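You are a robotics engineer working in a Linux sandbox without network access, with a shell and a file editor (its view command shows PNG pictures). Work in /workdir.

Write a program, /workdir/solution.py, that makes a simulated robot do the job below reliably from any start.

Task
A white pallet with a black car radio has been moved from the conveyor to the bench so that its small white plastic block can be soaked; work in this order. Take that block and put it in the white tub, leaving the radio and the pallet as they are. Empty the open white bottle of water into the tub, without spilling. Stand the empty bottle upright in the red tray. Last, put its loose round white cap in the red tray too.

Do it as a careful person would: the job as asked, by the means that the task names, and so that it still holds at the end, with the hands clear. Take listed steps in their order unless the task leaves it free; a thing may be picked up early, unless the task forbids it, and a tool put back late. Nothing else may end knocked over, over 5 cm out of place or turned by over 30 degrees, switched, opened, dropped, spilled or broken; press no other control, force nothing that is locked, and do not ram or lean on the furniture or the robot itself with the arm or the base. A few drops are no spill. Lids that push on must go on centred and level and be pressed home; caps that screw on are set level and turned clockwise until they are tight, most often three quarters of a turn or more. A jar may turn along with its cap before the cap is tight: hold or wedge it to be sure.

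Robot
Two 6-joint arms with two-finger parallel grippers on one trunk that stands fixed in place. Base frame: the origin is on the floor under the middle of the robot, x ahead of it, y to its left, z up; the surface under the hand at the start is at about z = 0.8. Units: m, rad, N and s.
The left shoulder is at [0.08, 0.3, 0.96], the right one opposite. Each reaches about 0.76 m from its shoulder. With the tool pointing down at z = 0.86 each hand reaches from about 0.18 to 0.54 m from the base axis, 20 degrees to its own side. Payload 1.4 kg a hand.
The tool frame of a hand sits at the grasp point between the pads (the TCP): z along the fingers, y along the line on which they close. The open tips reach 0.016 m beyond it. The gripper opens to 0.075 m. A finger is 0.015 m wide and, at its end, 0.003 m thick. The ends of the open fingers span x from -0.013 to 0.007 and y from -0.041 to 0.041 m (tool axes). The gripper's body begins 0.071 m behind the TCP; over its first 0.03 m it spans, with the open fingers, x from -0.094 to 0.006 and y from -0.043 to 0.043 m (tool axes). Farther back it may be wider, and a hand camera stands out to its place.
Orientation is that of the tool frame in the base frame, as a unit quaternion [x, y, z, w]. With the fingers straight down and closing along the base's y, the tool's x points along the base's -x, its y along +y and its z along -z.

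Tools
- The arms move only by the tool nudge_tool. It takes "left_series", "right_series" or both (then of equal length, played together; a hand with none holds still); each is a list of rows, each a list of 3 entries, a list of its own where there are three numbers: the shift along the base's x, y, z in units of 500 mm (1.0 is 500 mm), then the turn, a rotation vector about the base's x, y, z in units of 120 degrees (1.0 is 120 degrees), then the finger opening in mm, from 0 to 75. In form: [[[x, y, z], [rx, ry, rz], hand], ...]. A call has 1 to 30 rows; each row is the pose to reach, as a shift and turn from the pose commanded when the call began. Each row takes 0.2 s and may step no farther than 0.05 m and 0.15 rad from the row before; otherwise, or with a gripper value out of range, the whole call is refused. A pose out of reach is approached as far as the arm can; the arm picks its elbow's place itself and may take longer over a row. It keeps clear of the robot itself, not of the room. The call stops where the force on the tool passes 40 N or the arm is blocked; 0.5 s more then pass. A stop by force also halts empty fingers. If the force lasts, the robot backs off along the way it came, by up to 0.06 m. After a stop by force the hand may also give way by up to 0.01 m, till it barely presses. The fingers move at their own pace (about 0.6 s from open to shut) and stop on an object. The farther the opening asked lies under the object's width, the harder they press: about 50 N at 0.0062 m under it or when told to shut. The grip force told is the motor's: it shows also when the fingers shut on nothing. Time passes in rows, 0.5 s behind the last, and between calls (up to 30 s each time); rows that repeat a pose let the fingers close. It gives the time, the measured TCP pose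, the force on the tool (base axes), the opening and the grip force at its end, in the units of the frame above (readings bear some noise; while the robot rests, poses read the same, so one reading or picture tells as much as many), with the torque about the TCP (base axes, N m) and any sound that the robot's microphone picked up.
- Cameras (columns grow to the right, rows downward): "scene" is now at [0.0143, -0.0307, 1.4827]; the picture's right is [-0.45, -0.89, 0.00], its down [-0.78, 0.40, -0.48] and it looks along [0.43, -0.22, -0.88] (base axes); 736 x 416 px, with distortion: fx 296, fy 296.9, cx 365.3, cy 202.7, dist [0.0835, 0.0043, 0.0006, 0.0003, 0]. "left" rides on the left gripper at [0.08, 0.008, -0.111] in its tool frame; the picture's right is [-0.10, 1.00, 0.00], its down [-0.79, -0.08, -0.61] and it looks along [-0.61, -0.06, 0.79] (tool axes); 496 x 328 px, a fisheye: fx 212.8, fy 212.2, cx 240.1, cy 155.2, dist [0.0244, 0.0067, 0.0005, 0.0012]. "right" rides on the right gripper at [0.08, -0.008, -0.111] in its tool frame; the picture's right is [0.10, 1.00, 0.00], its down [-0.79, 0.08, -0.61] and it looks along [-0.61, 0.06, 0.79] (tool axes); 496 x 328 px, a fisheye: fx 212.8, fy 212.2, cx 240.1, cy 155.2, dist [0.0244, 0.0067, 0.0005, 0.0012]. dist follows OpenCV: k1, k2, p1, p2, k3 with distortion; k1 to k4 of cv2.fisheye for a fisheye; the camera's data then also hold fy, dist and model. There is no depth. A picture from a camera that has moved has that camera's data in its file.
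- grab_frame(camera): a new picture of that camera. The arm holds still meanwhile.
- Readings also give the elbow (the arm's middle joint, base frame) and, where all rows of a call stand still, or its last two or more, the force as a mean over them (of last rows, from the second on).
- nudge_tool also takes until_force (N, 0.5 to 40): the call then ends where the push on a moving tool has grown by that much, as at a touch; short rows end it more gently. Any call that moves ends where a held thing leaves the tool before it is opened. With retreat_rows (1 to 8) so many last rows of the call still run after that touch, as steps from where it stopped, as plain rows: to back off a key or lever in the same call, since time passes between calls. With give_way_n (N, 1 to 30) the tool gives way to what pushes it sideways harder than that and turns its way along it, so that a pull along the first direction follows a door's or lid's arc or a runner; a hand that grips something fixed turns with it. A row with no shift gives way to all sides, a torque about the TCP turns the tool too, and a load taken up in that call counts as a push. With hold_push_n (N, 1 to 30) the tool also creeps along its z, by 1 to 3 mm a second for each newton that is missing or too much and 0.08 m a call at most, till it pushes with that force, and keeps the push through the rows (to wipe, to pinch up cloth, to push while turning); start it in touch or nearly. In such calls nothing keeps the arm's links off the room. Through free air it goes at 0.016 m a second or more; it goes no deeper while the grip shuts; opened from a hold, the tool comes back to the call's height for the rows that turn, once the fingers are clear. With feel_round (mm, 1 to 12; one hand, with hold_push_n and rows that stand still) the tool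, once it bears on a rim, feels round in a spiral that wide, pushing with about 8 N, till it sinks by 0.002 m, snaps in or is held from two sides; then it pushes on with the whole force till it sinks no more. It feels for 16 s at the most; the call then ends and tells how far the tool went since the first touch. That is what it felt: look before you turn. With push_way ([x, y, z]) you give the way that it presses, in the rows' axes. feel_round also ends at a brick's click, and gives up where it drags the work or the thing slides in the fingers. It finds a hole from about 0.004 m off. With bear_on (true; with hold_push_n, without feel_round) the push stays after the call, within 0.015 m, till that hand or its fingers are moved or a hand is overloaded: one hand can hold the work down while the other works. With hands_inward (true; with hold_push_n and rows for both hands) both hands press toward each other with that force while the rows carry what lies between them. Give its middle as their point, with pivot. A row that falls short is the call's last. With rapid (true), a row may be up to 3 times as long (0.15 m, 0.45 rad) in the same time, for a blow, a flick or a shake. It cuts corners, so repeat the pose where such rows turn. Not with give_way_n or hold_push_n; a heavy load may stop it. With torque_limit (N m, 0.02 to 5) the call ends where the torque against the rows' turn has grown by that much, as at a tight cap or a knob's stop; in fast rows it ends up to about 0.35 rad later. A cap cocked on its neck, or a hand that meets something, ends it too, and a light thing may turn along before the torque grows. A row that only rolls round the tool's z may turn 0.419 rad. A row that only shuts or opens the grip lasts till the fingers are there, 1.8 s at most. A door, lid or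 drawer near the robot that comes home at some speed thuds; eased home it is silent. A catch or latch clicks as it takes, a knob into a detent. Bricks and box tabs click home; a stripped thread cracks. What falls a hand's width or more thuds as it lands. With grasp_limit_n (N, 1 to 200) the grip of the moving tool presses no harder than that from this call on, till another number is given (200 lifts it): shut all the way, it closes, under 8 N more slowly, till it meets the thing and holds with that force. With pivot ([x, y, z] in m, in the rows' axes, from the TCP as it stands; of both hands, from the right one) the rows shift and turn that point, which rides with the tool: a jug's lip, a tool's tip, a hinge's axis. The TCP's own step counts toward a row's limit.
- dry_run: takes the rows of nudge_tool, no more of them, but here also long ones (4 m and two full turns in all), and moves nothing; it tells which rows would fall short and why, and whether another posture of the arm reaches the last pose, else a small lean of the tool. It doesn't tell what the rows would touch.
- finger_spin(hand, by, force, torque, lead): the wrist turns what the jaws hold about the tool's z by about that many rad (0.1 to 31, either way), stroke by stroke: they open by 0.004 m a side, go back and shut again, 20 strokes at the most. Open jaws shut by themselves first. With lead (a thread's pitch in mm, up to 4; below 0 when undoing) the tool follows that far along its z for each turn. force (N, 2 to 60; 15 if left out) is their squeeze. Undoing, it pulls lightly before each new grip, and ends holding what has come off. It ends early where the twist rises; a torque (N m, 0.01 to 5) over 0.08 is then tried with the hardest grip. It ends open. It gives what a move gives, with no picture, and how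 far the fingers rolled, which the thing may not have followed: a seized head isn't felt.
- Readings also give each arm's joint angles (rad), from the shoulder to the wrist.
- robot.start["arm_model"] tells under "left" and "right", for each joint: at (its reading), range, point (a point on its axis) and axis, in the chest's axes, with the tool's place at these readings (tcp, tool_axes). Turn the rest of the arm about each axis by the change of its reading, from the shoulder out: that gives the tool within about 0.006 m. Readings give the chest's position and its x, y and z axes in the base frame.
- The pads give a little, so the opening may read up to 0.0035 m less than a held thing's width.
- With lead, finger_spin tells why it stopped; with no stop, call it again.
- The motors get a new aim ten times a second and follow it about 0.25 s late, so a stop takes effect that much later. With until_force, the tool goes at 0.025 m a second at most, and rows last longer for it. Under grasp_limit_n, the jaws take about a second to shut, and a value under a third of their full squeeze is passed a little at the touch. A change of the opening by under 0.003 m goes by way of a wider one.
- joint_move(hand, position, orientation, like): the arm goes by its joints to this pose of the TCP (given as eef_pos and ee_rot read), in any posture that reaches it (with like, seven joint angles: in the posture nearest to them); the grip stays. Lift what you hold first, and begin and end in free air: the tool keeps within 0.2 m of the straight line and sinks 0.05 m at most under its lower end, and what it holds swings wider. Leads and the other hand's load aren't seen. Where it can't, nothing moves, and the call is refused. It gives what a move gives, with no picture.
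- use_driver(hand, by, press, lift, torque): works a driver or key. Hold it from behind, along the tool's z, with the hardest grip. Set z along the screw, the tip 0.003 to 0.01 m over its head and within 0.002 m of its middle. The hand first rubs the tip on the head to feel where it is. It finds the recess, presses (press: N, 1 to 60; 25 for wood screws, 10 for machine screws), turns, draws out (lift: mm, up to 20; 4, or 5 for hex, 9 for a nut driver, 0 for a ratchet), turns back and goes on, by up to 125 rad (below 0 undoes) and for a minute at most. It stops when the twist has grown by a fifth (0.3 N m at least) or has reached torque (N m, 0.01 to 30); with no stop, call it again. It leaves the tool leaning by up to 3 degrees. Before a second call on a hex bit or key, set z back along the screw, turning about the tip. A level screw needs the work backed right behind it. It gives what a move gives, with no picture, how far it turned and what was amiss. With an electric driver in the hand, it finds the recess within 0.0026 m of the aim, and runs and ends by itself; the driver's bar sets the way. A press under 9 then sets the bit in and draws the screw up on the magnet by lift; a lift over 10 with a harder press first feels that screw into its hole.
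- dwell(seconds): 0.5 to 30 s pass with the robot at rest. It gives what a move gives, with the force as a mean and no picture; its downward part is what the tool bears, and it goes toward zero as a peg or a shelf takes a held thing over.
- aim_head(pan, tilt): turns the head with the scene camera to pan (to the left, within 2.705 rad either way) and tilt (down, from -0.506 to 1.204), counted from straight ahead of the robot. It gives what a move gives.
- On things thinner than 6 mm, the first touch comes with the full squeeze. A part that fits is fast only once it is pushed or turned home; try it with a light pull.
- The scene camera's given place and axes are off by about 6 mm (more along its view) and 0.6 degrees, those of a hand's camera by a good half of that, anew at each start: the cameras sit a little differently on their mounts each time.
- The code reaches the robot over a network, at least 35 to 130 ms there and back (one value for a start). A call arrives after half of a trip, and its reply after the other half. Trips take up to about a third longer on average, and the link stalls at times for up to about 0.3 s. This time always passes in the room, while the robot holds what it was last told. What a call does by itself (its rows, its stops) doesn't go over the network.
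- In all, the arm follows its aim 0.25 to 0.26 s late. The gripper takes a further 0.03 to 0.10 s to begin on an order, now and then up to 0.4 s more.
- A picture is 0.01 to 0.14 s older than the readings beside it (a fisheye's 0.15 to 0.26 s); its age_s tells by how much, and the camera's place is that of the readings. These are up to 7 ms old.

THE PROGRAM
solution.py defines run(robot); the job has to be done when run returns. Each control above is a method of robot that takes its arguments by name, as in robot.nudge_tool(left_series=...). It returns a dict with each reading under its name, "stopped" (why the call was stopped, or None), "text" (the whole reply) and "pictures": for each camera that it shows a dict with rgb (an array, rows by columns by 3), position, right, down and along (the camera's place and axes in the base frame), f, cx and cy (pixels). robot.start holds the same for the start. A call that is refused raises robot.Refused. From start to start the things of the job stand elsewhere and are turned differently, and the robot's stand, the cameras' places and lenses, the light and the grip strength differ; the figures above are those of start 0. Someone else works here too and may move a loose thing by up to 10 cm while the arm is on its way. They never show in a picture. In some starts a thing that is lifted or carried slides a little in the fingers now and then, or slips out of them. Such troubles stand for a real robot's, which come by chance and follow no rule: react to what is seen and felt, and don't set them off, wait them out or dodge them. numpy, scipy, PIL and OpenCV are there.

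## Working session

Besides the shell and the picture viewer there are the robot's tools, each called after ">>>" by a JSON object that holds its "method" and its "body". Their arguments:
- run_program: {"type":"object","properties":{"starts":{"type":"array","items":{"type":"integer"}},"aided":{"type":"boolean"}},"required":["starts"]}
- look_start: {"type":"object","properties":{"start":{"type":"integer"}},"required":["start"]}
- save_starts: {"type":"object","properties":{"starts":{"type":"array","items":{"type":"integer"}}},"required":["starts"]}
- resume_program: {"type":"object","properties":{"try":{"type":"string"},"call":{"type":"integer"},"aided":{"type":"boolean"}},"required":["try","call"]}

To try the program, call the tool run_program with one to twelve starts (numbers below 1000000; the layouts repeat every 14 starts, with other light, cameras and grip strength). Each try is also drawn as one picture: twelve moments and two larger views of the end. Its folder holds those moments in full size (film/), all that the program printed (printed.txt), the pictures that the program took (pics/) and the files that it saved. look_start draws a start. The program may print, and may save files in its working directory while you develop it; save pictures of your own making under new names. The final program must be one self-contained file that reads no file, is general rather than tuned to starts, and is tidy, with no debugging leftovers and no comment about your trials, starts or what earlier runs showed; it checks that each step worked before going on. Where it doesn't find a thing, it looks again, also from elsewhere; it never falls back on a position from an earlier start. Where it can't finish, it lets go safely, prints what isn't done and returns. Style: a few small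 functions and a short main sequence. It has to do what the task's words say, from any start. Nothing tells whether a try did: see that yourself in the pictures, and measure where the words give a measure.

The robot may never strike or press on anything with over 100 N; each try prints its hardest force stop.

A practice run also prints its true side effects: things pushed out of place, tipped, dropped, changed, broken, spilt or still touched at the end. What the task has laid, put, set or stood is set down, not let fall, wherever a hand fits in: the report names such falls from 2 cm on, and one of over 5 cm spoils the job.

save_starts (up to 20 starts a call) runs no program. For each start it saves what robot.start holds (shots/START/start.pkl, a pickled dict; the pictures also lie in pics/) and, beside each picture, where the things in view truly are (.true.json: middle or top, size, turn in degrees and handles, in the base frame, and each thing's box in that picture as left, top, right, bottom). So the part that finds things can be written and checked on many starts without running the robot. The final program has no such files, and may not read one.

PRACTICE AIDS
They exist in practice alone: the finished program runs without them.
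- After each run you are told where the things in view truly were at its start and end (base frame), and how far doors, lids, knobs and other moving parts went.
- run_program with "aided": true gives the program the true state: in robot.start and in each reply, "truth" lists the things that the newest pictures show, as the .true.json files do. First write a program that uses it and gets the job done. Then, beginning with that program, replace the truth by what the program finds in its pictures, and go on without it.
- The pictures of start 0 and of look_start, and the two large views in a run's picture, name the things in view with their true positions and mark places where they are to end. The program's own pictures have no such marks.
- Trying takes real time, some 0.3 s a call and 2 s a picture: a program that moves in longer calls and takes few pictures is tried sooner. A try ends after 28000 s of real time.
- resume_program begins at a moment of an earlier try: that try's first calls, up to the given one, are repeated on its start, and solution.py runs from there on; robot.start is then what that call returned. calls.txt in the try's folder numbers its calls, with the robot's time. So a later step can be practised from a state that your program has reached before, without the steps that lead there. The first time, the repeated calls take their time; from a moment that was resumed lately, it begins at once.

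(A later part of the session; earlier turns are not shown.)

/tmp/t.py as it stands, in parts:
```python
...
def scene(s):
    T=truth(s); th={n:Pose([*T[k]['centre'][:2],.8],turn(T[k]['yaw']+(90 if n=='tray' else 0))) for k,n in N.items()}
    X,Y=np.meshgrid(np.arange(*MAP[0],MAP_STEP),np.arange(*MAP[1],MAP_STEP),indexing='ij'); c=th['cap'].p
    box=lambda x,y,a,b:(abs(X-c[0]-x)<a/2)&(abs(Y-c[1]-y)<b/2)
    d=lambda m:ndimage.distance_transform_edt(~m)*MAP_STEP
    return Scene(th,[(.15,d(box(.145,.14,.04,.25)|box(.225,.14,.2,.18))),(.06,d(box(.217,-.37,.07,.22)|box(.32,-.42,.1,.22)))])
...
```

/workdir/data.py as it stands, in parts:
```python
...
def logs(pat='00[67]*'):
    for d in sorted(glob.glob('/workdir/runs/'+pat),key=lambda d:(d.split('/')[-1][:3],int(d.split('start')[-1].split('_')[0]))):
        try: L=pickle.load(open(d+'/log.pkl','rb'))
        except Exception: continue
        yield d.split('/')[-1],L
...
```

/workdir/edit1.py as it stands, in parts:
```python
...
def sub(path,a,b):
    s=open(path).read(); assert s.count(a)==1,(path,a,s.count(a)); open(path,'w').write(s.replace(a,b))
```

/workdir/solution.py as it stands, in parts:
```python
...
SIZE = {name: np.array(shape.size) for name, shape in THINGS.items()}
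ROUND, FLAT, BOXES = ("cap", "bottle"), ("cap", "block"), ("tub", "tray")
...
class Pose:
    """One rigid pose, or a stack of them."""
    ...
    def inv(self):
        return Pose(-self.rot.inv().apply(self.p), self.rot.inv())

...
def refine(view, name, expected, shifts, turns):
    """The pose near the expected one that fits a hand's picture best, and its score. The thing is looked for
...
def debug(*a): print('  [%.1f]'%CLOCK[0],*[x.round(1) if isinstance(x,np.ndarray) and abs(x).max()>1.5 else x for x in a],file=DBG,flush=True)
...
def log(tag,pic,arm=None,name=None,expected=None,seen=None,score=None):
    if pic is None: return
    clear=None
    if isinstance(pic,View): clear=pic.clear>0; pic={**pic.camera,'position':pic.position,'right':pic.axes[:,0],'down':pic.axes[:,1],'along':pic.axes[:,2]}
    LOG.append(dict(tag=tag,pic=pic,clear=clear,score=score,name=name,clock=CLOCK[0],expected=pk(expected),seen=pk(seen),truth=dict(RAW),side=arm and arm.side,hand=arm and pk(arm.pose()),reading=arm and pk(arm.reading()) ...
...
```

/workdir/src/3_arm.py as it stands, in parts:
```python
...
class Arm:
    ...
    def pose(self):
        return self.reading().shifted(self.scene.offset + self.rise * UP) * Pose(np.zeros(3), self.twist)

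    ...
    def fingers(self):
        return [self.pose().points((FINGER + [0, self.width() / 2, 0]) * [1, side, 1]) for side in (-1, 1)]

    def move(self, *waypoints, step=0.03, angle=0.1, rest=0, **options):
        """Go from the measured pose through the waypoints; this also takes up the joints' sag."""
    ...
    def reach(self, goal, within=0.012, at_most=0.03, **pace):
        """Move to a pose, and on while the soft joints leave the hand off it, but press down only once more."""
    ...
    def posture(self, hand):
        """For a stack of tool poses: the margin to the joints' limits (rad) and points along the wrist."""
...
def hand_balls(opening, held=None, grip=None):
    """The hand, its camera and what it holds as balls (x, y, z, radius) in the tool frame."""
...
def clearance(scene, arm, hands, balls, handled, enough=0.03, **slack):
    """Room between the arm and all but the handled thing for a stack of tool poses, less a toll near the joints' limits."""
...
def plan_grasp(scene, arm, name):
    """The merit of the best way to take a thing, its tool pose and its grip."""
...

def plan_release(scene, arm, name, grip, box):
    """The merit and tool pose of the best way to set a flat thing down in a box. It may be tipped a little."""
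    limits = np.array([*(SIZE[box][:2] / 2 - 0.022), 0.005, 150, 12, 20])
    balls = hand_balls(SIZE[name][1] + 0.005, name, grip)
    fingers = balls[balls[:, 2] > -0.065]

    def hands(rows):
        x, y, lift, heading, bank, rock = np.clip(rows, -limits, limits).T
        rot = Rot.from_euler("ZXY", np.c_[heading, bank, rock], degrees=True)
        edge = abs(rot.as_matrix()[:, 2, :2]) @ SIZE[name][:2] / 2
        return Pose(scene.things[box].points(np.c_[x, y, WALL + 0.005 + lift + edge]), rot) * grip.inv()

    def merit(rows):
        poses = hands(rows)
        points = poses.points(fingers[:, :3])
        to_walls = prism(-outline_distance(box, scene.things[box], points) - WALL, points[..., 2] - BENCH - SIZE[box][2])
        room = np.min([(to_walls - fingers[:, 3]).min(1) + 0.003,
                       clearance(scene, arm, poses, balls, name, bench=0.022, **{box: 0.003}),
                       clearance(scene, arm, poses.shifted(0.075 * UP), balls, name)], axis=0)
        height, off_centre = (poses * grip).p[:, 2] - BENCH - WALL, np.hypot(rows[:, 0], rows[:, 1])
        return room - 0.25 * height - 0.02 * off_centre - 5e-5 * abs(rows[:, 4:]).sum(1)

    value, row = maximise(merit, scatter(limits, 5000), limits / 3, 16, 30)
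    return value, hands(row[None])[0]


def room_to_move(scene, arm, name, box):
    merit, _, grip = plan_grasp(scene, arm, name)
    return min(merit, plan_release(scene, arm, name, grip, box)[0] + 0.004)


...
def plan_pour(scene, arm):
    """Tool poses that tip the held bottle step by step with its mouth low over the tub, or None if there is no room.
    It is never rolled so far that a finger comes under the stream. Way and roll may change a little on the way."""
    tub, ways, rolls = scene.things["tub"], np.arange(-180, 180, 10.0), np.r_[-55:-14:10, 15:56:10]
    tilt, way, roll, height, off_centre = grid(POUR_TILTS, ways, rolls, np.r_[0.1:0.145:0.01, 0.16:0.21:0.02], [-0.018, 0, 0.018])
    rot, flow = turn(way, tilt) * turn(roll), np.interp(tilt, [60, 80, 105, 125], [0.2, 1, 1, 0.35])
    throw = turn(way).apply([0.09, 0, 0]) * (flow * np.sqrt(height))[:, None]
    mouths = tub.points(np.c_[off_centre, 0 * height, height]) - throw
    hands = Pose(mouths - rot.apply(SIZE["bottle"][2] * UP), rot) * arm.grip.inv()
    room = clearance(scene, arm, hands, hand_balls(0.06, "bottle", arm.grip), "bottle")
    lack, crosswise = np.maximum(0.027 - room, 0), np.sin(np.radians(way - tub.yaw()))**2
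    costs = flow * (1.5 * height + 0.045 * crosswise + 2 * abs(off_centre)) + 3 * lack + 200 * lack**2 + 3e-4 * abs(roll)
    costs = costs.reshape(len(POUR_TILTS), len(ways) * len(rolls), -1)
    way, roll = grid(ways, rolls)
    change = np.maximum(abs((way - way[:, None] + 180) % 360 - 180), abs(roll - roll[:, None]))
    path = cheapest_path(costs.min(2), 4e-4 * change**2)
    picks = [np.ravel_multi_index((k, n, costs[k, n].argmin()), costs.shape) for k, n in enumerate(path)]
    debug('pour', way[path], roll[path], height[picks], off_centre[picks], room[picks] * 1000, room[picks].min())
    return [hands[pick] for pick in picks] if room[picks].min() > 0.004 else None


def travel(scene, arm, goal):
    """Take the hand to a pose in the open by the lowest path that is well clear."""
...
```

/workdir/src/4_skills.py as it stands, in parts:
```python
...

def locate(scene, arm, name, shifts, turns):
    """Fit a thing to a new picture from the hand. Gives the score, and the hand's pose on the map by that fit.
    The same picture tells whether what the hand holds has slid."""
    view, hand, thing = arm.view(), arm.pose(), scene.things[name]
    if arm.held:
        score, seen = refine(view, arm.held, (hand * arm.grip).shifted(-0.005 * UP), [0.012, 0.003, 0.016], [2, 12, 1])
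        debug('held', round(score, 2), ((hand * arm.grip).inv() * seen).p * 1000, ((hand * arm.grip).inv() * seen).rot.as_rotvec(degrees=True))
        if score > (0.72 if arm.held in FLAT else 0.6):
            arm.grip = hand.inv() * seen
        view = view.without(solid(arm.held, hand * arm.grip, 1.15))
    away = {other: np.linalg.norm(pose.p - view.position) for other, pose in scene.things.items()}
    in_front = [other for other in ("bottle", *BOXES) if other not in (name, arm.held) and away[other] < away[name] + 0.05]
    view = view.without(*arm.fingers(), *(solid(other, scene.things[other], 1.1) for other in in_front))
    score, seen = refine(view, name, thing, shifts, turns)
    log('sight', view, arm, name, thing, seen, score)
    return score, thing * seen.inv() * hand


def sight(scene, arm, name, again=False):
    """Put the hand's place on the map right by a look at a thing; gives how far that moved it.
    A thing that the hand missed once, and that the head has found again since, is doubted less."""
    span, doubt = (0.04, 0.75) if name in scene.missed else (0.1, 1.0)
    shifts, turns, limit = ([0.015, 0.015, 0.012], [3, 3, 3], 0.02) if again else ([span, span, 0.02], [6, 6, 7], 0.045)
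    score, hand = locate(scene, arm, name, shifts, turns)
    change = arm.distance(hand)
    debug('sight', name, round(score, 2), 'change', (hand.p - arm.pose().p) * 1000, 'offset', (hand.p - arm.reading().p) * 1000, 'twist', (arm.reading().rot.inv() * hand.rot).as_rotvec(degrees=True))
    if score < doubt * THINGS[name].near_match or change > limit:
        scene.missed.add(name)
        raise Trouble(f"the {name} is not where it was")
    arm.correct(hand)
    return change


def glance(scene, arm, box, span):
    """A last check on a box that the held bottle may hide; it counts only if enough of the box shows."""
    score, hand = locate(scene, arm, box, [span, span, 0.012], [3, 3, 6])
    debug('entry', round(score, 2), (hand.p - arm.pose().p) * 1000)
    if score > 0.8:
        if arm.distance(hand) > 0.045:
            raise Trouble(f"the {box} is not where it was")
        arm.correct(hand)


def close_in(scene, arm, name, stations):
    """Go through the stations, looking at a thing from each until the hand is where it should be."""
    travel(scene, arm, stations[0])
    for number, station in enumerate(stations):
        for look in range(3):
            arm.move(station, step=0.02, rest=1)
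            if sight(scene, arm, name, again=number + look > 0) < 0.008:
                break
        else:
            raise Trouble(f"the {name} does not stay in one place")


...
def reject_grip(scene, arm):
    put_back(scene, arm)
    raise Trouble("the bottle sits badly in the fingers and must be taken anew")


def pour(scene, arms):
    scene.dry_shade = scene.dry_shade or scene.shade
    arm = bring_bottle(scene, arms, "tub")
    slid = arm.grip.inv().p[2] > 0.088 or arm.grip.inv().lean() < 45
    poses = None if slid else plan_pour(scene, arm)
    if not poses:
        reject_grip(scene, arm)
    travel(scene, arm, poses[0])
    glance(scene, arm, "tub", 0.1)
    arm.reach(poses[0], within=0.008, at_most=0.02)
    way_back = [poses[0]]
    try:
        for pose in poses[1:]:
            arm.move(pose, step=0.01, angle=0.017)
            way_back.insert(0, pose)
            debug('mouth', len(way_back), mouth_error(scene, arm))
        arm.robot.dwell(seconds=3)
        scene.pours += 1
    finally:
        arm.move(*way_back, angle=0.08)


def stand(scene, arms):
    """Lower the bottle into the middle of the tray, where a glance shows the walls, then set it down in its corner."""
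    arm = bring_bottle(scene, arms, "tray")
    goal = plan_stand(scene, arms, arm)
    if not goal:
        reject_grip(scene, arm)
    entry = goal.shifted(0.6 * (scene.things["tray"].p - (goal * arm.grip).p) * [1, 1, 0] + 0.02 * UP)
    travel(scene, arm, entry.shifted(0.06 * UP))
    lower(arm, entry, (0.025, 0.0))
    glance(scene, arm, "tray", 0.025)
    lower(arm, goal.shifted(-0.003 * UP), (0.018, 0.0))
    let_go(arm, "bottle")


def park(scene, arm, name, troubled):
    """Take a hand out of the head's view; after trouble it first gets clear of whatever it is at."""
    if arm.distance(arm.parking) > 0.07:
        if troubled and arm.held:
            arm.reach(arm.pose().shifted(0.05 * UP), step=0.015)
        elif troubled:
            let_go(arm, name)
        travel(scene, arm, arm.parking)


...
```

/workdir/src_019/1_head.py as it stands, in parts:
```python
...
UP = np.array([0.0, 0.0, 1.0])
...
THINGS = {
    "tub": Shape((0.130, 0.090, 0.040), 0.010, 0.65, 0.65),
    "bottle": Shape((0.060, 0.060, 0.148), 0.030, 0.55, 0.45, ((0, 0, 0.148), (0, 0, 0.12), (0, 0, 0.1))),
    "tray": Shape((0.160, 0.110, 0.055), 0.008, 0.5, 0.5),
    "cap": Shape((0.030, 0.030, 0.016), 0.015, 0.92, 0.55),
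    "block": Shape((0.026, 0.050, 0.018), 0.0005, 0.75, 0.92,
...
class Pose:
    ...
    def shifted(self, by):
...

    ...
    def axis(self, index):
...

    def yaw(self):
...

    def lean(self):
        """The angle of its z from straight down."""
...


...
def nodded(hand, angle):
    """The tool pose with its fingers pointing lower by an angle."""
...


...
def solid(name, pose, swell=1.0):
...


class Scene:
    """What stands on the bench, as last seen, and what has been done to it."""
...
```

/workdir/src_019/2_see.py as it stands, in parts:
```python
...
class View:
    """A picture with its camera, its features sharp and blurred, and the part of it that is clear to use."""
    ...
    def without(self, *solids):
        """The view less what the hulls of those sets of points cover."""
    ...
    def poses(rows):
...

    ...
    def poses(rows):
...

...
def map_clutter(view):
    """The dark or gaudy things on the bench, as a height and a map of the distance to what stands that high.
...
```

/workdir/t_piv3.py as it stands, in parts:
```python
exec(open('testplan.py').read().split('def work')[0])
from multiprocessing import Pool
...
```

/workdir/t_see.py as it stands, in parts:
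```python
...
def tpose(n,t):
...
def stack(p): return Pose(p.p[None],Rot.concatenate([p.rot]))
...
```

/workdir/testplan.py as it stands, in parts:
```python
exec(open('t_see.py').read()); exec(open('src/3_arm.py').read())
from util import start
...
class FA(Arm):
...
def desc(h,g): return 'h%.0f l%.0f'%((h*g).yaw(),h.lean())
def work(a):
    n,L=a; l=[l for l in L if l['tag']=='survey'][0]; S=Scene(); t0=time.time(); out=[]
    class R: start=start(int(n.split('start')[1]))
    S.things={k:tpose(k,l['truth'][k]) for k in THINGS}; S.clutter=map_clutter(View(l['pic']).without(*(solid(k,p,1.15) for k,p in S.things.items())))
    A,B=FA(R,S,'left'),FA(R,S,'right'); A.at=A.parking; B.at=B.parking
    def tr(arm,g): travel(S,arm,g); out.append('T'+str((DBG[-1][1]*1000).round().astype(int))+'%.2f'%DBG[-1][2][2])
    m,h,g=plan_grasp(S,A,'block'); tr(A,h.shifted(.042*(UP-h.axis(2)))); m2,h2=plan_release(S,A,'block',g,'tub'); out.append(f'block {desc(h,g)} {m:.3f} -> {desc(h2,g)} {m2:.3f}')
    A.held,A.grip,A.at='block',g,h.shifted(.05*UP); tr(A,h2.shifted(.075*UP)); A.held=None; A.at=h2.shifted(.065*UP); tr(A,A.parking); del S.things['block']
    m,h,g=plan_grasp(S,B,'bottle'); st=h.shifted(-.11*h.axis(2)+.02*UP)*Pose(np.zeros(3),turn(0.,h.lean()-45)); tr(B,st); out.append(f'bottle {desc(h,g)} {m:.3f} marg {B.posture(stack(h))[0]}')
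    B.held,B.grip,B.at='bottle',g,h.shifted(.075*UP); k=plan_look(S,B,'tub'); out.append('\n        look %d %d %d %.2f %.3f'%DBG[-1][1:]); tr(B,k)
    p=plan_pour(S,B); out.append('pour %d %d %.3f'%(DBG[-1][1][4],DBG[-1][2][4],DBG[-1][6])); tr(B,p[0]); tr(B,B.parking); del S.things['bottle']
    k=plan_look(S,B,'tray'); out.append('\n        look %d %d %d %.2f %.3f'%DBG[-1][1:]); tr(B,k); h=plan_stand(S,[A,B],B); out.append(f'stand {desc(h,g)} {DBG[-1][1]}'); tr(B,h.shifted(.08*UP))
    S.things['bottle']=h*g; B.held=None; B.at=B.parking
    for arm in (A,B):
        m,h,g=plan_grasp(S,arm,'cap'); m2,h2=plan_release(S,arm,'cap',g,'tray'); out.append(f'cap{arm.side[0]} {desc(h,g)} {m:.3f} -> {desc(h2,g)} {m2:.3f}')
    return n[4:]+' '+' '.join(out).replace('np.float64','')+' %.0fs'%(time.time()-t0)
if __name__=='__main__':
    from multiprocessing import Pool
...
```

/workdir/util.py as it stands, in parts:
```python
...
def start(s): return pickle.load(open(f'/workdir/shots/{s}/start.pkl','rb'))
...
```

```bash
cd /workdir && cat > t_rm.py <<'E'
exec(open('testplan.py').read().split('def work')[0])
def scene_of(n,L):
    l=[l for l in L if l['tag']=='survey'][0]; S=Scene()
    class R: start=start(int(n.split('start')[1]))
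    S.things={k:tpose(k,l['truth'][k]) for k in THINGS}; S.clutter=map_clutter(View(l['pic']).without(*(solid(k,p,1.15) for k,p in S.things.items())))
    A,B=FA(R,S,'left'),FA(R,S,'right'); A.at=A.parking; B.at=B.parking
    return S,A,B
def work(a):
    n,L=a; S,A,B=scene_of(n,L)
    m,h,g=plan_grasp(S,A,'block'); m2,h2=plan_release(S,A,'block',g,'tub')
    mg=lambda arm,h:'%.2f'%arm.posture(stack(h))[0][0]
    b=h2*g; o=f'{n} tub {S.things["tub"].p[:2]} {S.things["tub"].yaw():.0f} grasp {mg(A,h)} {mg(A,h.shifted(.042*(UP-h.axis(2))))} rel {desc(h2,g)} {m2:.3f} marg {mg(A,h2)} {mg(A,h2.shifted(.075*UP))} tip {180-b.lean():.0f} z {b.p[2]-.804:.3f} low {solid("block",b)[:,2].min()-.804:.3f}'
    if n.endswith('start1'):
        balls=hand_balls(.055,'block',g)
        for hd in range(-130,100,10):
            src=open('src/3_arm.py').read(); src=src[src.index('def plan_release'):src.index('def room_to_move')].replace('np.c_[heading, bank, rock]','np.c_[0*heading+%d, bank, rock]'%hd)
            d=dict(globals()); exec(src,d); m2,h2=d['plan_release'](S,A,'block',g,'tub'); b=h2*g
            o+=f'\n   {hd} {m2:.4f} l{h2.lean():.0f} marg {mg(A,h2)} {mg(A,h2.shifted(.075*UP))} tip {180-b.lean():.0f} z {b.p[2]-.804:.3f} {b.p[:2]}'
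    return o
if __name__=='__main__':
    from multiprocessing import Pool
    for r in Pool(2).map(work,list(logs('00[67]*'))): print(r)
E
OMP_NUM_THREADS=1 python3 t_rm.py
```

```text
006_start0 tub [ 0.584 -0.073] 178 grasp 0.71 0.72 rel h-49 l50 0.006 marg 0.44 0.27 tip 11 z 0.016 low 0.010
006_start1 tub [ 0.522 -0.037] -18 grasp 0.42 0.45 rel h33 l37 0.008 marg 0.25 0.04 tip 15 z 0.013 low 0.006
   -130 -0.0194 l28 marg 0.23 -0.00 tip 23 z 0.010 [ 0.481 -0.048]
   -120 -0.0253 l28 marg 0.21 -0.01 tip 23 z 0.010 [ 0.494 -0.052]
   -110 -0.0283 l28 marg 0.20 -0.02 tip 23 z 0.010 [ 0.504 -0.055]
   -100 -0.0285 l28 marg 0.20 -0.02 tip 23 z 0.010 [ 0.512 -0.058]
   -90 -0.0140 l28 marg 0.56 0.32 tip 23 z 0.017 [ 0.478 -0.046]
   -80 -0.0068 l31 marg 0.59 0.35 tip 20 z 0.017 [ 0.493 -0.044]
   -70 0.0010 l28 marg 0.44 0.20 tip 23 z 0.013 [ 0.507 -0.032]
   -60 0.0073 l46 marg 1.04 0.84 tip 12 z 0.015 [ 0.523 -0.037]
   -50 0.0052 l43 marg 0.93 0.73 tip 13 z 0.011 [ 0.523 -0.035]
   -40 0.0040 l43 marg 0.89 0.68 tip 12 z 0.009 [ 0.523 -0.034]
   -30 0.0040 l41 marg 0.80 0.60 tip 7 z 0.003 [ 0.521 -0.036]
   -20 0.0036 l40 marg 0.80 0.60 tip 5 z 0.006 [ 0.516 -0.035]
   -10 0.0037 l43 marg 0.90 0.71 tip 7 z 0.003 [ 0.521 -0.039]
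   0 0.0038 l43 marg 0.80 0.61 tip 7 z 0.004 [ 0.521 -0.037]
   10 0.0046 l44 marg 0.81 0.60 tip 12 z 0.011 [ 0.521 -0.039]
   20 0.0058 l48 marg 0.72 0.51 tip 12 z 0.016 [ 0.522 -0.038]
   30 0.0073 l42 marg 0.40 0.19 tip 13 z 0.014 [ 0.523 -0.039]
   40 0.0060 l42 marg 0.22 0.01 tip 13 z 0.015 [ 0.523 -0.034]
   50 -0.0040 l31 marg 0.21 -0.01 tip 20 z 0.012 [ 0.511 -0.019]
   60 -0.0103 l30 marg 0.22 -0.01 tip 21 z 0.011 [ 0.502 -0.006]
   70 -0.0176 l28 marg 0.11 -0.05 tip 23 z 0.012 [ 0.492 -0.003]
   80 -0.0797 l28 marg -0.10 -0.21 tip 23 z 0.010 [ 0.497 -0.005]
   90 -0.1442 l28 marg -0.30 -0.30 tip 23 z 0.010 [ 0.491 -0.003]
006_start2 tub [0.459 0.011] -163 grasp 0.78 0.76 rel h-73 l28 0.023 marg 0.84 0.59 tip 17 z 0.007 low 0.003
007_start3 tub [ 0.585 -0.072] -172 grasp 0.84 0.84 rel h-58 l49 0.011 marg 0.33 0.17 tip 12 z 0.016 low 0.010
007_start4 tub [ 0.463 -0.096] -94 grasp 0.71 0.72 rel h-8 l36 0.020 marg 0.48 0.26 tip 10 z 0.013 low 0.009
007_start5 tub [ 0.47  -0.089] -164 grasp 0.93 0.91 rel h-72 l36 0.021 marg 0.52 0.30 tip 10 z 0.013 low 0.010
007_start6 tub [0.451 0.009] 163 grasp 0.56 0.56 rel h-98 l32 0.021 marg 0.85 0.59 tip 14 z 0.011 low 0.006
007_start7 tub [ 0.515 -0.066] -177 grasp 0.71 0.72 rel h-70 l36 0.017 marg 0.42 0.20 tip 15 z 0.017 low 0.010
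007_start8 tub [0.57 0.02] 0 grasp 0.78 0.76 rel h-70 l37 0.016 marg 0.44 0.22 tip 15 z 0.017 low 0.010
007_start9 tub [ 0.525 -0.126] -106 grasp 0.93 0.91 rel h-24 l44 0.016 marg 0.30 0.12 tip 8 z 0.013 low 0.009
007_start10 tub [0.427 0.07 ] 4 grasp 0.53 0.54 rel h-84 l29 0.023 marg 0.96 0.69 tip 16 z 0.008 low 0.004
007_start11 tub [ 0.57 -0.03] 0 grasp 0.78 0.75 rel h-61 l39 0.012 marg 0.38 0.17 tip 16 z 0.017 low 0.010
007_start12 tub [ 0.494 -0.045] 178 grasp 0.62 0.62 rel h-76 l36 0.018 marg 0.70 0.47 tip 16 z 0.018 low 0.010
```

View /workdir/runs/020_start71/film.png

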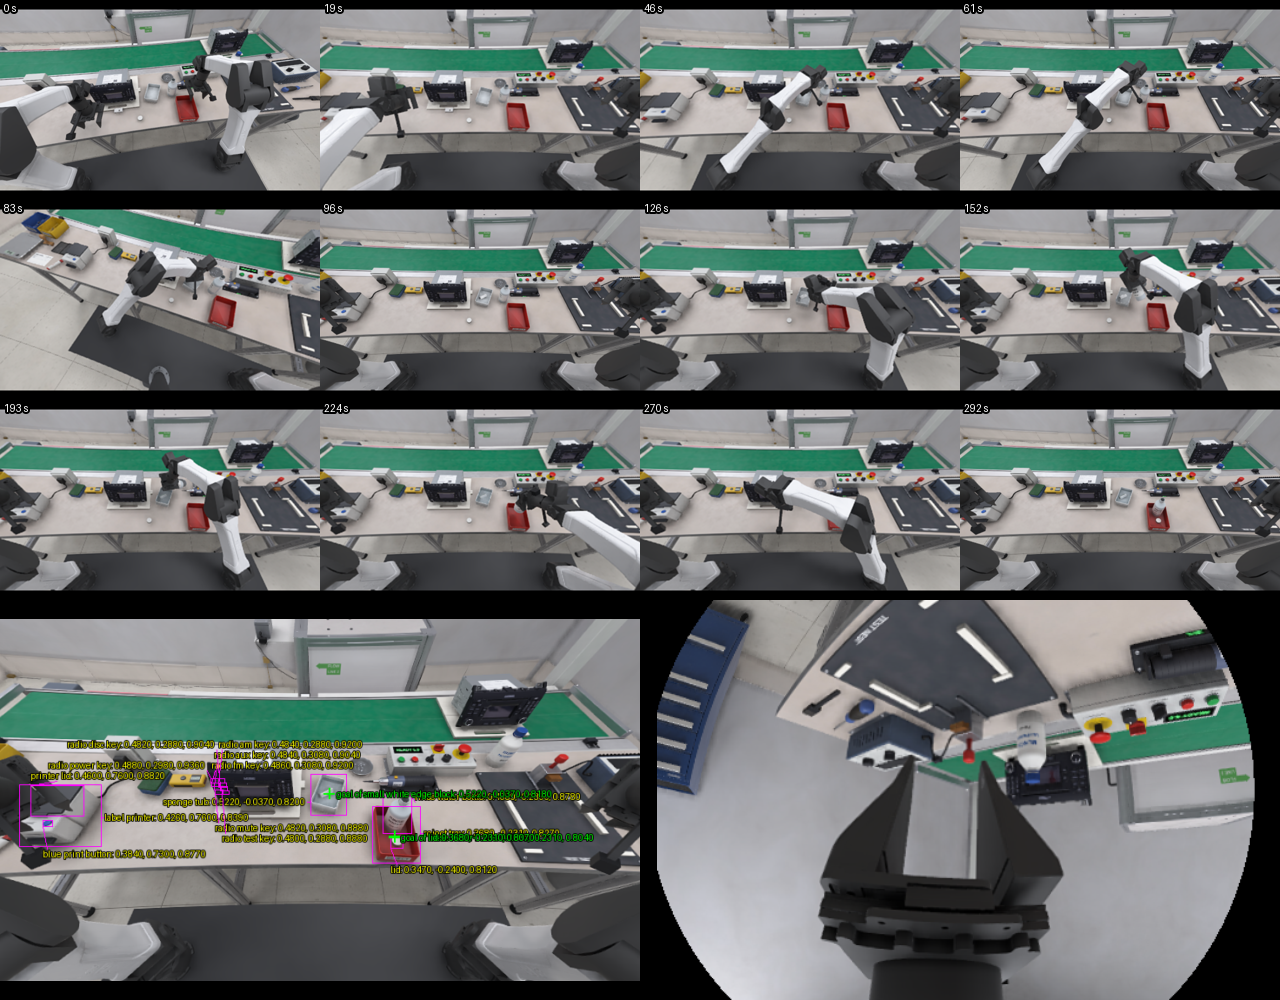

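```bash
cd /workdir && cat > e.py <<'E'
from edit1 import sub
A='src/3_arm.py'; K='src/4_skills.py'
sub(A,'''        poses = hands(rows)
        points = poses.points(fingers[:, :3])
''','''        poses = hands(rows)
        raised, points = poses.shifted(0.075 * UP), poses.points(fingers[:, :3])
''')
sub(A,"clearance(scene, arm, poses.shifted(0.075 * UP), balls, name)], axis=0)","clearance(scene, arm, raised, balls, name)], axis=0)")
sub(A,'''        return room - 0.25 * height - 0.02 * off_centre - 5e-5 * abs(rows[:, 4:]).sum(1)
''','''        stretch = np.maximum(0.35 - arm.posture(raised)[0], 0)
        return room - 0.25 * height - 0.02 * (off_centre + stretch) - 5e-5 * abs(rows[:, 4:]).sum(1)
''')
sub(K,"            arm.reach(arm.pose().shifted(0.05 * UP), step=0.015)\n","            arm.move(nodded(arm.pose().shifted(0.06 * UP), -10), step=0.015)\n")
E
python3 e.py; sed -i "s/if n.endswith('start1'):/if 0:/" t_rm.py; OMP_NUM_THREADS=1 python3 t_rm.py;  OMP_NUM_THREADS=1 python3 testplan.py | sed 's/T\[[^]]*\][0-9.]*//g'
```

```text
006_start0 tub [ 0.584 -0.073] 178 grasp 0.71 0.72 rel h-48 l52 0.006 marg 0.50 0.35 tip 13 z 0.016 low 0.010
006_start1 tub [ 0.522 -0.037] -18 grasp 0.42 0.45 rel h-60 l41 0.007 marg 0.88 0.67 tip 13 z 0.012 low 0.006
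006_start2 tub [0.459 0.011] -163 grasp 0.78 0.76 rel h-73 l28 0.023 marg 0.84 0.59 tip 17 z 0.007 low 0.003
007_start3 tub [ 0.585 -0.072] -172 grasp 0.84 0.84 rel h-56 l53 0.009 marg 0.47 0.31 tip 14 z 0.017 low 0.010
007_start4 tub [ 0.463 -0.096] -94 grasp 0.71 0.72 rel h-10 l37 0.020 marg 0.57 0.36 tip 11 z 0.009 low 0.004
007_start5 tub [ 0.47  -0.089] -164 grasp 0.93 0.91 rel h-70 l37 0.021 marg 0.62 0.40 tip 9 z 0.014 low 0.010
007_start6 tub [0.451 0.009] 163 grasp 0.56 0.56 rel h-97 l28 0.021 marg 0.81 0.54 tip 18 z 0.017 low 0.010
007_start7 tub [ 0.515 -0.066] -177 grasp 0.71 0.72 rel h-69 l43 0.016 marg 0.67 0.47 tip 12 z 0.014 low 0.008
007_start8 tub [0.57 0.02] 0 grasp 0.78 0.76 rel h-70 l42 0.015 marg 0.57 0.37 tip 13 z 0.014 low 0.008
007_start9 tub [ 0.525 -0.126] -106 grasp 0.93 0.91 rel h-25 l50 0.015 marg 0.52 0.35 tip 10 z 0.015 low 0.010
007_start10 tub [0.427 0.07 ] 4 grasp 0.53 0.54 rel h-89 l27 0.023 marg 0.89 0.63 tip 18 z 0.007 low 0.002
007_start11 tub [ 0.57 -0.03] 0 grasp 0.78 0.75 rel h-62 l46 0.011 marg 0.54 0.36 tip 12 z 0.012 low 0.006
007_start12 tub [ 0.494 -0.045] 178 grasp 0.62 0.62 rel h-77 l35 0.019 marg 0.65 0.42 tip 17 z 0.018 low 0.010
start0  block h0 l45 0.008 -> h-48 l52 0.006    bottle h-30 l62 0.029 marg [0.636] 
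        look 60 35 -1 0.26 0.031  pour 110 -35 0.025   
        look 0 25 1 0.26 0.030  stand h80 l62 [0.014, 0.014, 0.01, 0.008]  capl h-100 l36 0.028 -> h-39 l46 0.009 capr h-20 l36 0.028 -> h-38 l45 0.009 7s
start1  block h0 l45 0.010 -> h-60 l41 0.007    bottle h-35 l59 0.027 marg [0.561] 
        look 80 35 -1 0.26 0.032  pour 130 -15 0.026   
        look 10 25 1 0.26 0.030  stand h30 l59 [0.008, 0.01, 0.012, 0.011]  capl h-100 l36 0.028 -> h-14 l50 0.006 capr h-15 l36 0.028 -> h-9 l45 0.007 8s
start2  block h0 l45 0.000 -> h-73 l28 0.023    bottle h60 l59 0.028 marg [0.592] 
        look 90 35 -1 0.26 0.027  pour -50 15 0.026   
        look 0 30 1 0.30 0.028  stand h30 l59 [0.012, 0.012, 0.01, 0.012]  capl h-90 l36 0.028 -> h-90 l44 0.007 capr h-15 l48 0.011 -> h2 l38 0.004 7s
start3  block h3 l45 0.016 -> h-56 l53 0.009    bottle h45 l59 0.017 marg [0.815] 
        look 80 35 -1 0.26 0.030  pour 120 -25 0.024   
        look -40 25 1 0.26 0.030  stand h-35 l59 [0.01, 0.013, 0.009, 0.012]  capl h-90 l36 0.028 -> h-67 l56 -0.020 capr h-15 l36 0.028 -> h83 l46 0.008 7s
start4  block h0 l45 0.008 -> h-10 l37 0.020    bottle h65 l56 0.023 marg [0.369] 
        look 40 25 -1 0.26 0.028  pour -70 15 0.024   
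        look 10 35 1 0.26 0.030  stand h-20 l56 [0.014, 0.013, 0.01, 0.009]  capl h-85 l36 0.028 -> h-74 l56 -0.003 capr h-30 l36 0.027 -> h12 l45 0.008 8s
start5  block h0 l45 0.019 -> h-70 l37 0.021    bottle h15 l56 0.024 marg [1.087] 
        look -10 30 1 0.26 0.030  pour -60 15 0.027   
        look -40 25 1 0.26 0.031  stand h-15 l56 [0.014, 0.015, 0.01, 0.009]  capl h-95 l36 0.028 -> h-43 l56 -0.027 capr h-45 l36 0.024 -> h-48 l45 0.010 7s
start6  block h0 l45 0.012 -> h-97 l28 0.021    bottle h50 l62 0.027 marg [0.23] 
        look 30 35 -1 0.26 0.028  pour 140 -15 0.024   
        look 30 35 1 0.26 0.028  stand h65 l62 [0.008, 0.009, 0.009, 0.009]  capl h-90 l36 0.028 -> h-69 l38 0.004 capr h70 l33 0.007 -> h31 l45 0.008 8s
start7  block h0 l45 0.008 -> h-69 l43 0.016    bottle h-15 l62 0.030 marg [0.898] 
        look -10 25 1 0.26 0.034  pour -30 25 0.025   
        look -30 25 1 0.26 0.032  stand h60 l62 [0.009, 0.01, 0.015, 0.015]  capl h-90 l36 0.028 -> h-81 l57 -0.028 capr h-20 l36 0.028 -> h-63 l45 0.010 7s
start8  block h0 l45 0.015 -> h-70 l42 0.015    bottle h-5 l62 0.024 marg [0.904] 
        look -30 35 1 0.26 0.031  pour -50 35 0.025   
        look 10 30 1 0.26 0.028  stand h-20 l62 [0.015, 0.014, 0.008, 0.008]  capl h-90 l36 0.028 -> h-64 l55 -0.004 capr h45 l36 0.027 -> h20 l45 0.009 7s
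start9  block h0 l45 0.012 -> h-25 l50 0.015    bottle h45 l68 0.024 marg [0.228] 
        look 30 30 -1 0.26 0.028  pour -80 15 0.024   
        look -10 35 1 0.26 0.031  stand h-70 l68 [0.015, 0.015, 0.009, 0.01]  capl h-95 l36 0.028 -> h-46 l56 -0.026 capr h-15 l36 0.028 -> h56 l45 0.010 7s
start10  block h0 l45 0.016 -> h-89 l27 0.023    bottle h35 l65 0.012 marg [0.203] 
        look -10 32 1 0.26 0.027  pour -30 25 0.025   
        look 10 32 1 0.26 0.028  stand h50 l65 [0.006, 0.008, 0.003, 0.004]  capl h-85 l36 0.028 -> h-78 l44 0.003 capr h5 l36 0.001 -> h13 l45 0.009 8s
start11  block h0 l48 -0.006 -> h-62 l46 0.011    bottle h45 l62 0.026 marg [0.178] 
        look 80 35 -1 0.26 0.029  pour 120 -25 0.024   
        look -20 30 1 0.26 0.030  stand h65 l62 [0.013, 0.013, 0.011, 0.009]  capl h-85 l36 0.028 -> h-62 l57 -0.006 capr h10 l36 0.028 -> h-72 l46 0.008 7s
start12  block h0 l45 0.004 -> h-77 l35 0.019    bottle h45 l59 0.024 marg [0.268] 
        look 50 30 -1 0.26 0.027  pour 130 -15 0.024   
        look 0 30 1 0.30 0.030  stand h-50 l59 [0.01, 0.009, 0.015, 0.014]  capl h-90 l36 0.028 -> h-24 l45 -0.012 capr h-10 l36 0.028 -> h71 l45 0.010 7s
[0.202] [0.736]
```

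```bash
cd /workdir && for d in runs/020*; do grep -B1 " entry" $d/debug.txt | grep held | cut -c1-100; done; echo; grep -h "mouth \(5\|8\)" runs/020*/debug.txt
```

```text
  [156.9] held 0.8 [1.4 1.2 2.3] [-0.346 -0.675 -0.078]
  [227.3] held 0.55 [9.1 0.1 0.4] [ 0.7 -2.7 -0. ]
  [111.9] held 1.05 [-2.1 -0.   1.6] [-0.2  2.8  0.4]
  [182.5] held 0.64 [ 1.6 -0.4 -0.2] [-0.286 -0.448 -0.092]
  [115.4] held 0.96 [-0.671  0.668 -0.566] [0.002 0.172 0.066]
  [182.4] held 0.69 [-0.329 -0.985  0.231] [-0.296  1.435  0.026]
  [154.5] held 1.07 [ 4.7 -0.4 -1. ] [-0.3 -3.6 -0.1]
  [225.4] held 0.97 [ 2.8  0.2 -1.7] [ 0.1 -3.1 -0.3]
  [120.8] held 0.65 [ 2.4 -0.1 -0.7] [ 0.3 -2.8  0. ]
  [191.8] held 0.61 [ 0.7  0.8 11.9] [0.712 0.455 0.047]
  [127.0] held 0.9 [ 0.3  1.8 -1.2] [ 0.163 -0.949 -0.026]
  [199.5] held 0.59 [ 4.3 -1.4  0.3] [-0.743 -1.417  0.085]
  [144.1] held 0.49 [1.274 0.408 0.681] [-0.073 -1.287 -0.206]
  [218.6] held 0.01 [ 7.1 -1.7 28.1] [ 0.114 -0.678  0.037]

  [171.2] mouth 5 (array([ 0., -3.,  1.,  0.]), 91)
  [179.1] mouth 8 (array([ 0., -5.,  2.,  1.]), 111)
  [125.8] mouth 5 (array([ 3., -3.,  9.,  0.]), 94)
  [131.7] mouth 8 (array([ 3., -5., 11.,  1.]), 115)
  [130.0] mouth 5 (array([-7.,  1., -4., -1.]), 90)
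  [136.2] mouth 8 (array([-9.,  3., -5., -1.]), 110)
  [168.9] mouth 5 (array([ 2., 10., -8., -4.]), 83)
  [175.1] mouth 8 (array([ 0., 12., -8., -4.]), 104)
  [136.3] mouth 5 (array([ 3.,  8.,  4., -1.]), 88)
  [142.2] mouth 8 (array([ 3., 10.,  6., -1.]), 108)
  [141.6] mouth 5 (array([-0.,  8., -8.,  1.]), 91)
  [148.7] mouth 8 (array([-6.,  7., -8.,  0.]), 110)
  [160.5] mouth 5 (array([ 3.,  3., -1., -3.]), 88)
  [166.8] mouth 8 (array([ 4.,  3., -1., -3.]), 109)
```

```bash
cd /workdir && python3 - <<'E'
from edit1 import sub
A='src/3_arm.py'; K='src/4_skills.py'
s=open(K).read()
a=s.index('def locate'); b=s.index('def close_in')
s=s[:a]+'''def check_grip(arm, view):
    """Tell from the hand's picture how the held thing has slid in the fingers."""
    hand = arm.pose()
    score, seen = refine(view, arm.held, (hand * arm.grip).shifted(-0.005 * UP), [0.012, 0.003, 0.016], [2, 12, 1])
    debug('held', round(score, 2), ((hand * arm.grip).inv() * seen).p * 1000, ((hand * arm.grip).inv() * seen).rot.as_rotvec(degrees=True))
    if score > (0.72 if arm.held in FLAT else 0.5):
        arm.grip = hand.inv() * seen


def locate(scene, arm, name, shifts, turns, with_grip=True):
    """Fit a thing to a new picture from the hand. Gives the score, and the hand's pose on the map by that fit."""
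    view, hand, thing = arm.view(), arm.pose(), scene.things[name]
    if arm.held and with_grip:
        check_grip(arm, view)
    away = {other: np.linalg.norm(pose.p - view.position) for other, pose in scene.things.items()}
    in_front = [solid(other, scene.things[other], 1.1) for other in ("bottle", *BOXES)
                if other not in (name, arm.held) and away[other] < away[name] + 0.05]
    in_hand = [solid(arm.held, hand * arm.grip, 1.15)] if arm.held else []
    view = view.without(*arm.fingers(), *in_hand, *in_front)
    score, seen = refine(view, name, thing, shifts, turns)
    log('sight', view, arm, name, thing, seen, score)
    return score, thing * seen.inv() * hand


'''+s[s.index('def sight'):]
open(K,'w').write(s)
sub(K,"def glance(scene, arm, box, span):","def glance(scene, arm, box, span, with_grip):")
sub(K,"[span, span, 0.012], [3, 3, 6])","[span, span, 0.012], [3, 3, 6], with_grip)")
sub(K,'glance(scene, arm, "tray", 0.025)','glance(scene, arm, "tray", 0.025, with_grip=False)')
sub(K,'''    poses = None if slid else plan_pour(scene, arm)
    if not poses:
        reject_grip(scene, arm)
    travel(scene, arm, poses[0])
    glance(scene, arm, "tub", 0.1)
''','''    tilts = None if slid else plan_pour(scene, arm)
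    if not tilts:
        reject_grip(scene, arm)
    travel(scene, arm, tilts[0] * arm.grip.inv())
    glance(scene, arm, "tub", 0.1, with_grip=True)
    poses = [tilt * arm.grip.inv() for tilt in tilts]
''')
sub(A,'''"""Tool poses that tip the held bottle step by step with its mouth low over the tub, or None if there is no room.''','''"""Poses of the held bottle that tip it step by step with its mouth low over the tub, or None if there is no room.''')
sub(A,'''    hands = Pose(mouths - rot.apply(SIZE["bottle"][2] * UP), rot) * arm.grip.inv()
    room = clearance(scene, arm, hands, hand_balls(0.06, "bottle", arm.grip), "bottle")
''','''    bottles = Pose(mouths - rot.apply(SIZE["bottle"][2] * UP), rot)
    room = clearance(scene, arm, bottles * arm.grip.inv(), hand_balls(0.06, "bottle", arm.grip), "bottle")
''')
sub(A,"return [hands[pick] for pick in picks]","return [bottles[pick] for pick in picks]")
E
python3 build.py final && awk 'length>120{print FILENAME": "FNR": "length}' solution.py; python3 -m pyflakes solution.py 2>&1 | head; grep -n "debug\|log(\|truth\|merit, " solution.py
```

```text
957 lines
solution.py: 34: 124
solution.py: 398: 125
solution.py: 514: 132
solution.py: 523: 121
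solution.py: 530: 124
solution.py: 580: 121
solution.py: 633: 128
solution.py: 646: 130
solution.py: 653: 121
solution.py: 705: 122
solution.py: 828: 121
python3.13: No module named pyflakes
229:    log = np.log(rgb.astype(np.float32) + 12)
347:    score, row = best(maximise(merit, seeds, [0.005, 0.005, 8], 8, count=100) for seeds in parts)
588:    value, row = maximise(merit, scatter(limits, 5000), limits / 3, 16, 30)
593:    merit, _, grip = plan_grasp(scene, arm, name)
594:    return min(merit, plan_release(scene, arm, name, grip, box)[0] + 0.004)
610:        merit, hand = plan_set_down(scene, arm, arm.taken_at + shift)
612:        options.append((min(merit, room) - 0.1 * np.linalg.norm(shift), hand))
621:        merit, hand = plan_set_down(scene, arm, foot)
626:            options.append((min(merit + 0.004, for_cap) + 0.1 * merit, hand))
774:    merit, goal, grip = plan_grasp(scene, arm, name)
831:    merit, goal = plan_release(scene, arm, name, arm.grip, box)
```

```bash
cd /workdir && for n in 34 398 514 523 530 580 633 646 653 705 828; do sed -n ${n}p solution.py; done; cat edit1.py | head -12
```

```text
                   tuple((x, y, 0.018) for x, y in ((-0.004, -0.006), (-0.004, -0.016), (-0.004, 0.004), (0.006, -0.006)))),
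    tip = np.array([(-0.021, 0, -0.005), (-0.005, 0, 0.015), (0.006, 0, 0.015), (0.006, 0.002, 0.015), (0.006, 0.01, -0.02)])
    outer_edges = np.linspace([(0.002, 0.005, -0.013), (-0.024, 0.005, -0.013)], [(0.002, 0.022, -0.06), (-0.085, 0.022, -0.06)], 6)
        balls += [(*p, 0.013) for p in grip.points([(0, side * (SIZE[held][1] / 2 - 0.013), 0.009) for side in (-1, 1)])]
    """Room between the arm and all but the handled thing for a stack of tool poses, less a toll near the joints' limits."""
        to_walls = prism(-outline_distance(box, scene.things[box], points) - WALL, points[..., 2] - BENCH - SIZE[box][2])
    heading, lean, side, distance = grid(np.arange(-100, 101, 10.0), steepest + np.arange(0, 11, 5), [-1, 1], [0.26, 0.3, 0.34])
    tilt, way, roll, height, off_centre = grid(POUR_TILTS, ways, rolls, np.r_[0.1:0.145:0.01, 0.16:0.21:0.02], [-0.018, 0, 0.018])
    costs = flow * (1.5 * height + 0.045 * crosswise + 2 * abs(off_centre)) + 3 * lack + 200 * lack**2 + 3e-4 * abs(roll)
            pose = search(view.without(*(solid(other, things[other]) for other in ROUND if other in things)), name, scene)
    arm = next((arm for arm in arms if arm.held), None) or max(arms, key=lambda arm: room_to_move(scene, arm, name, box))
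import re
def sub(path,a,b):
    s=open(path).read(); assert s.count(a)==1,(path,a,s.count(a)); open(path,'w').write(s.replace(a,b))
```

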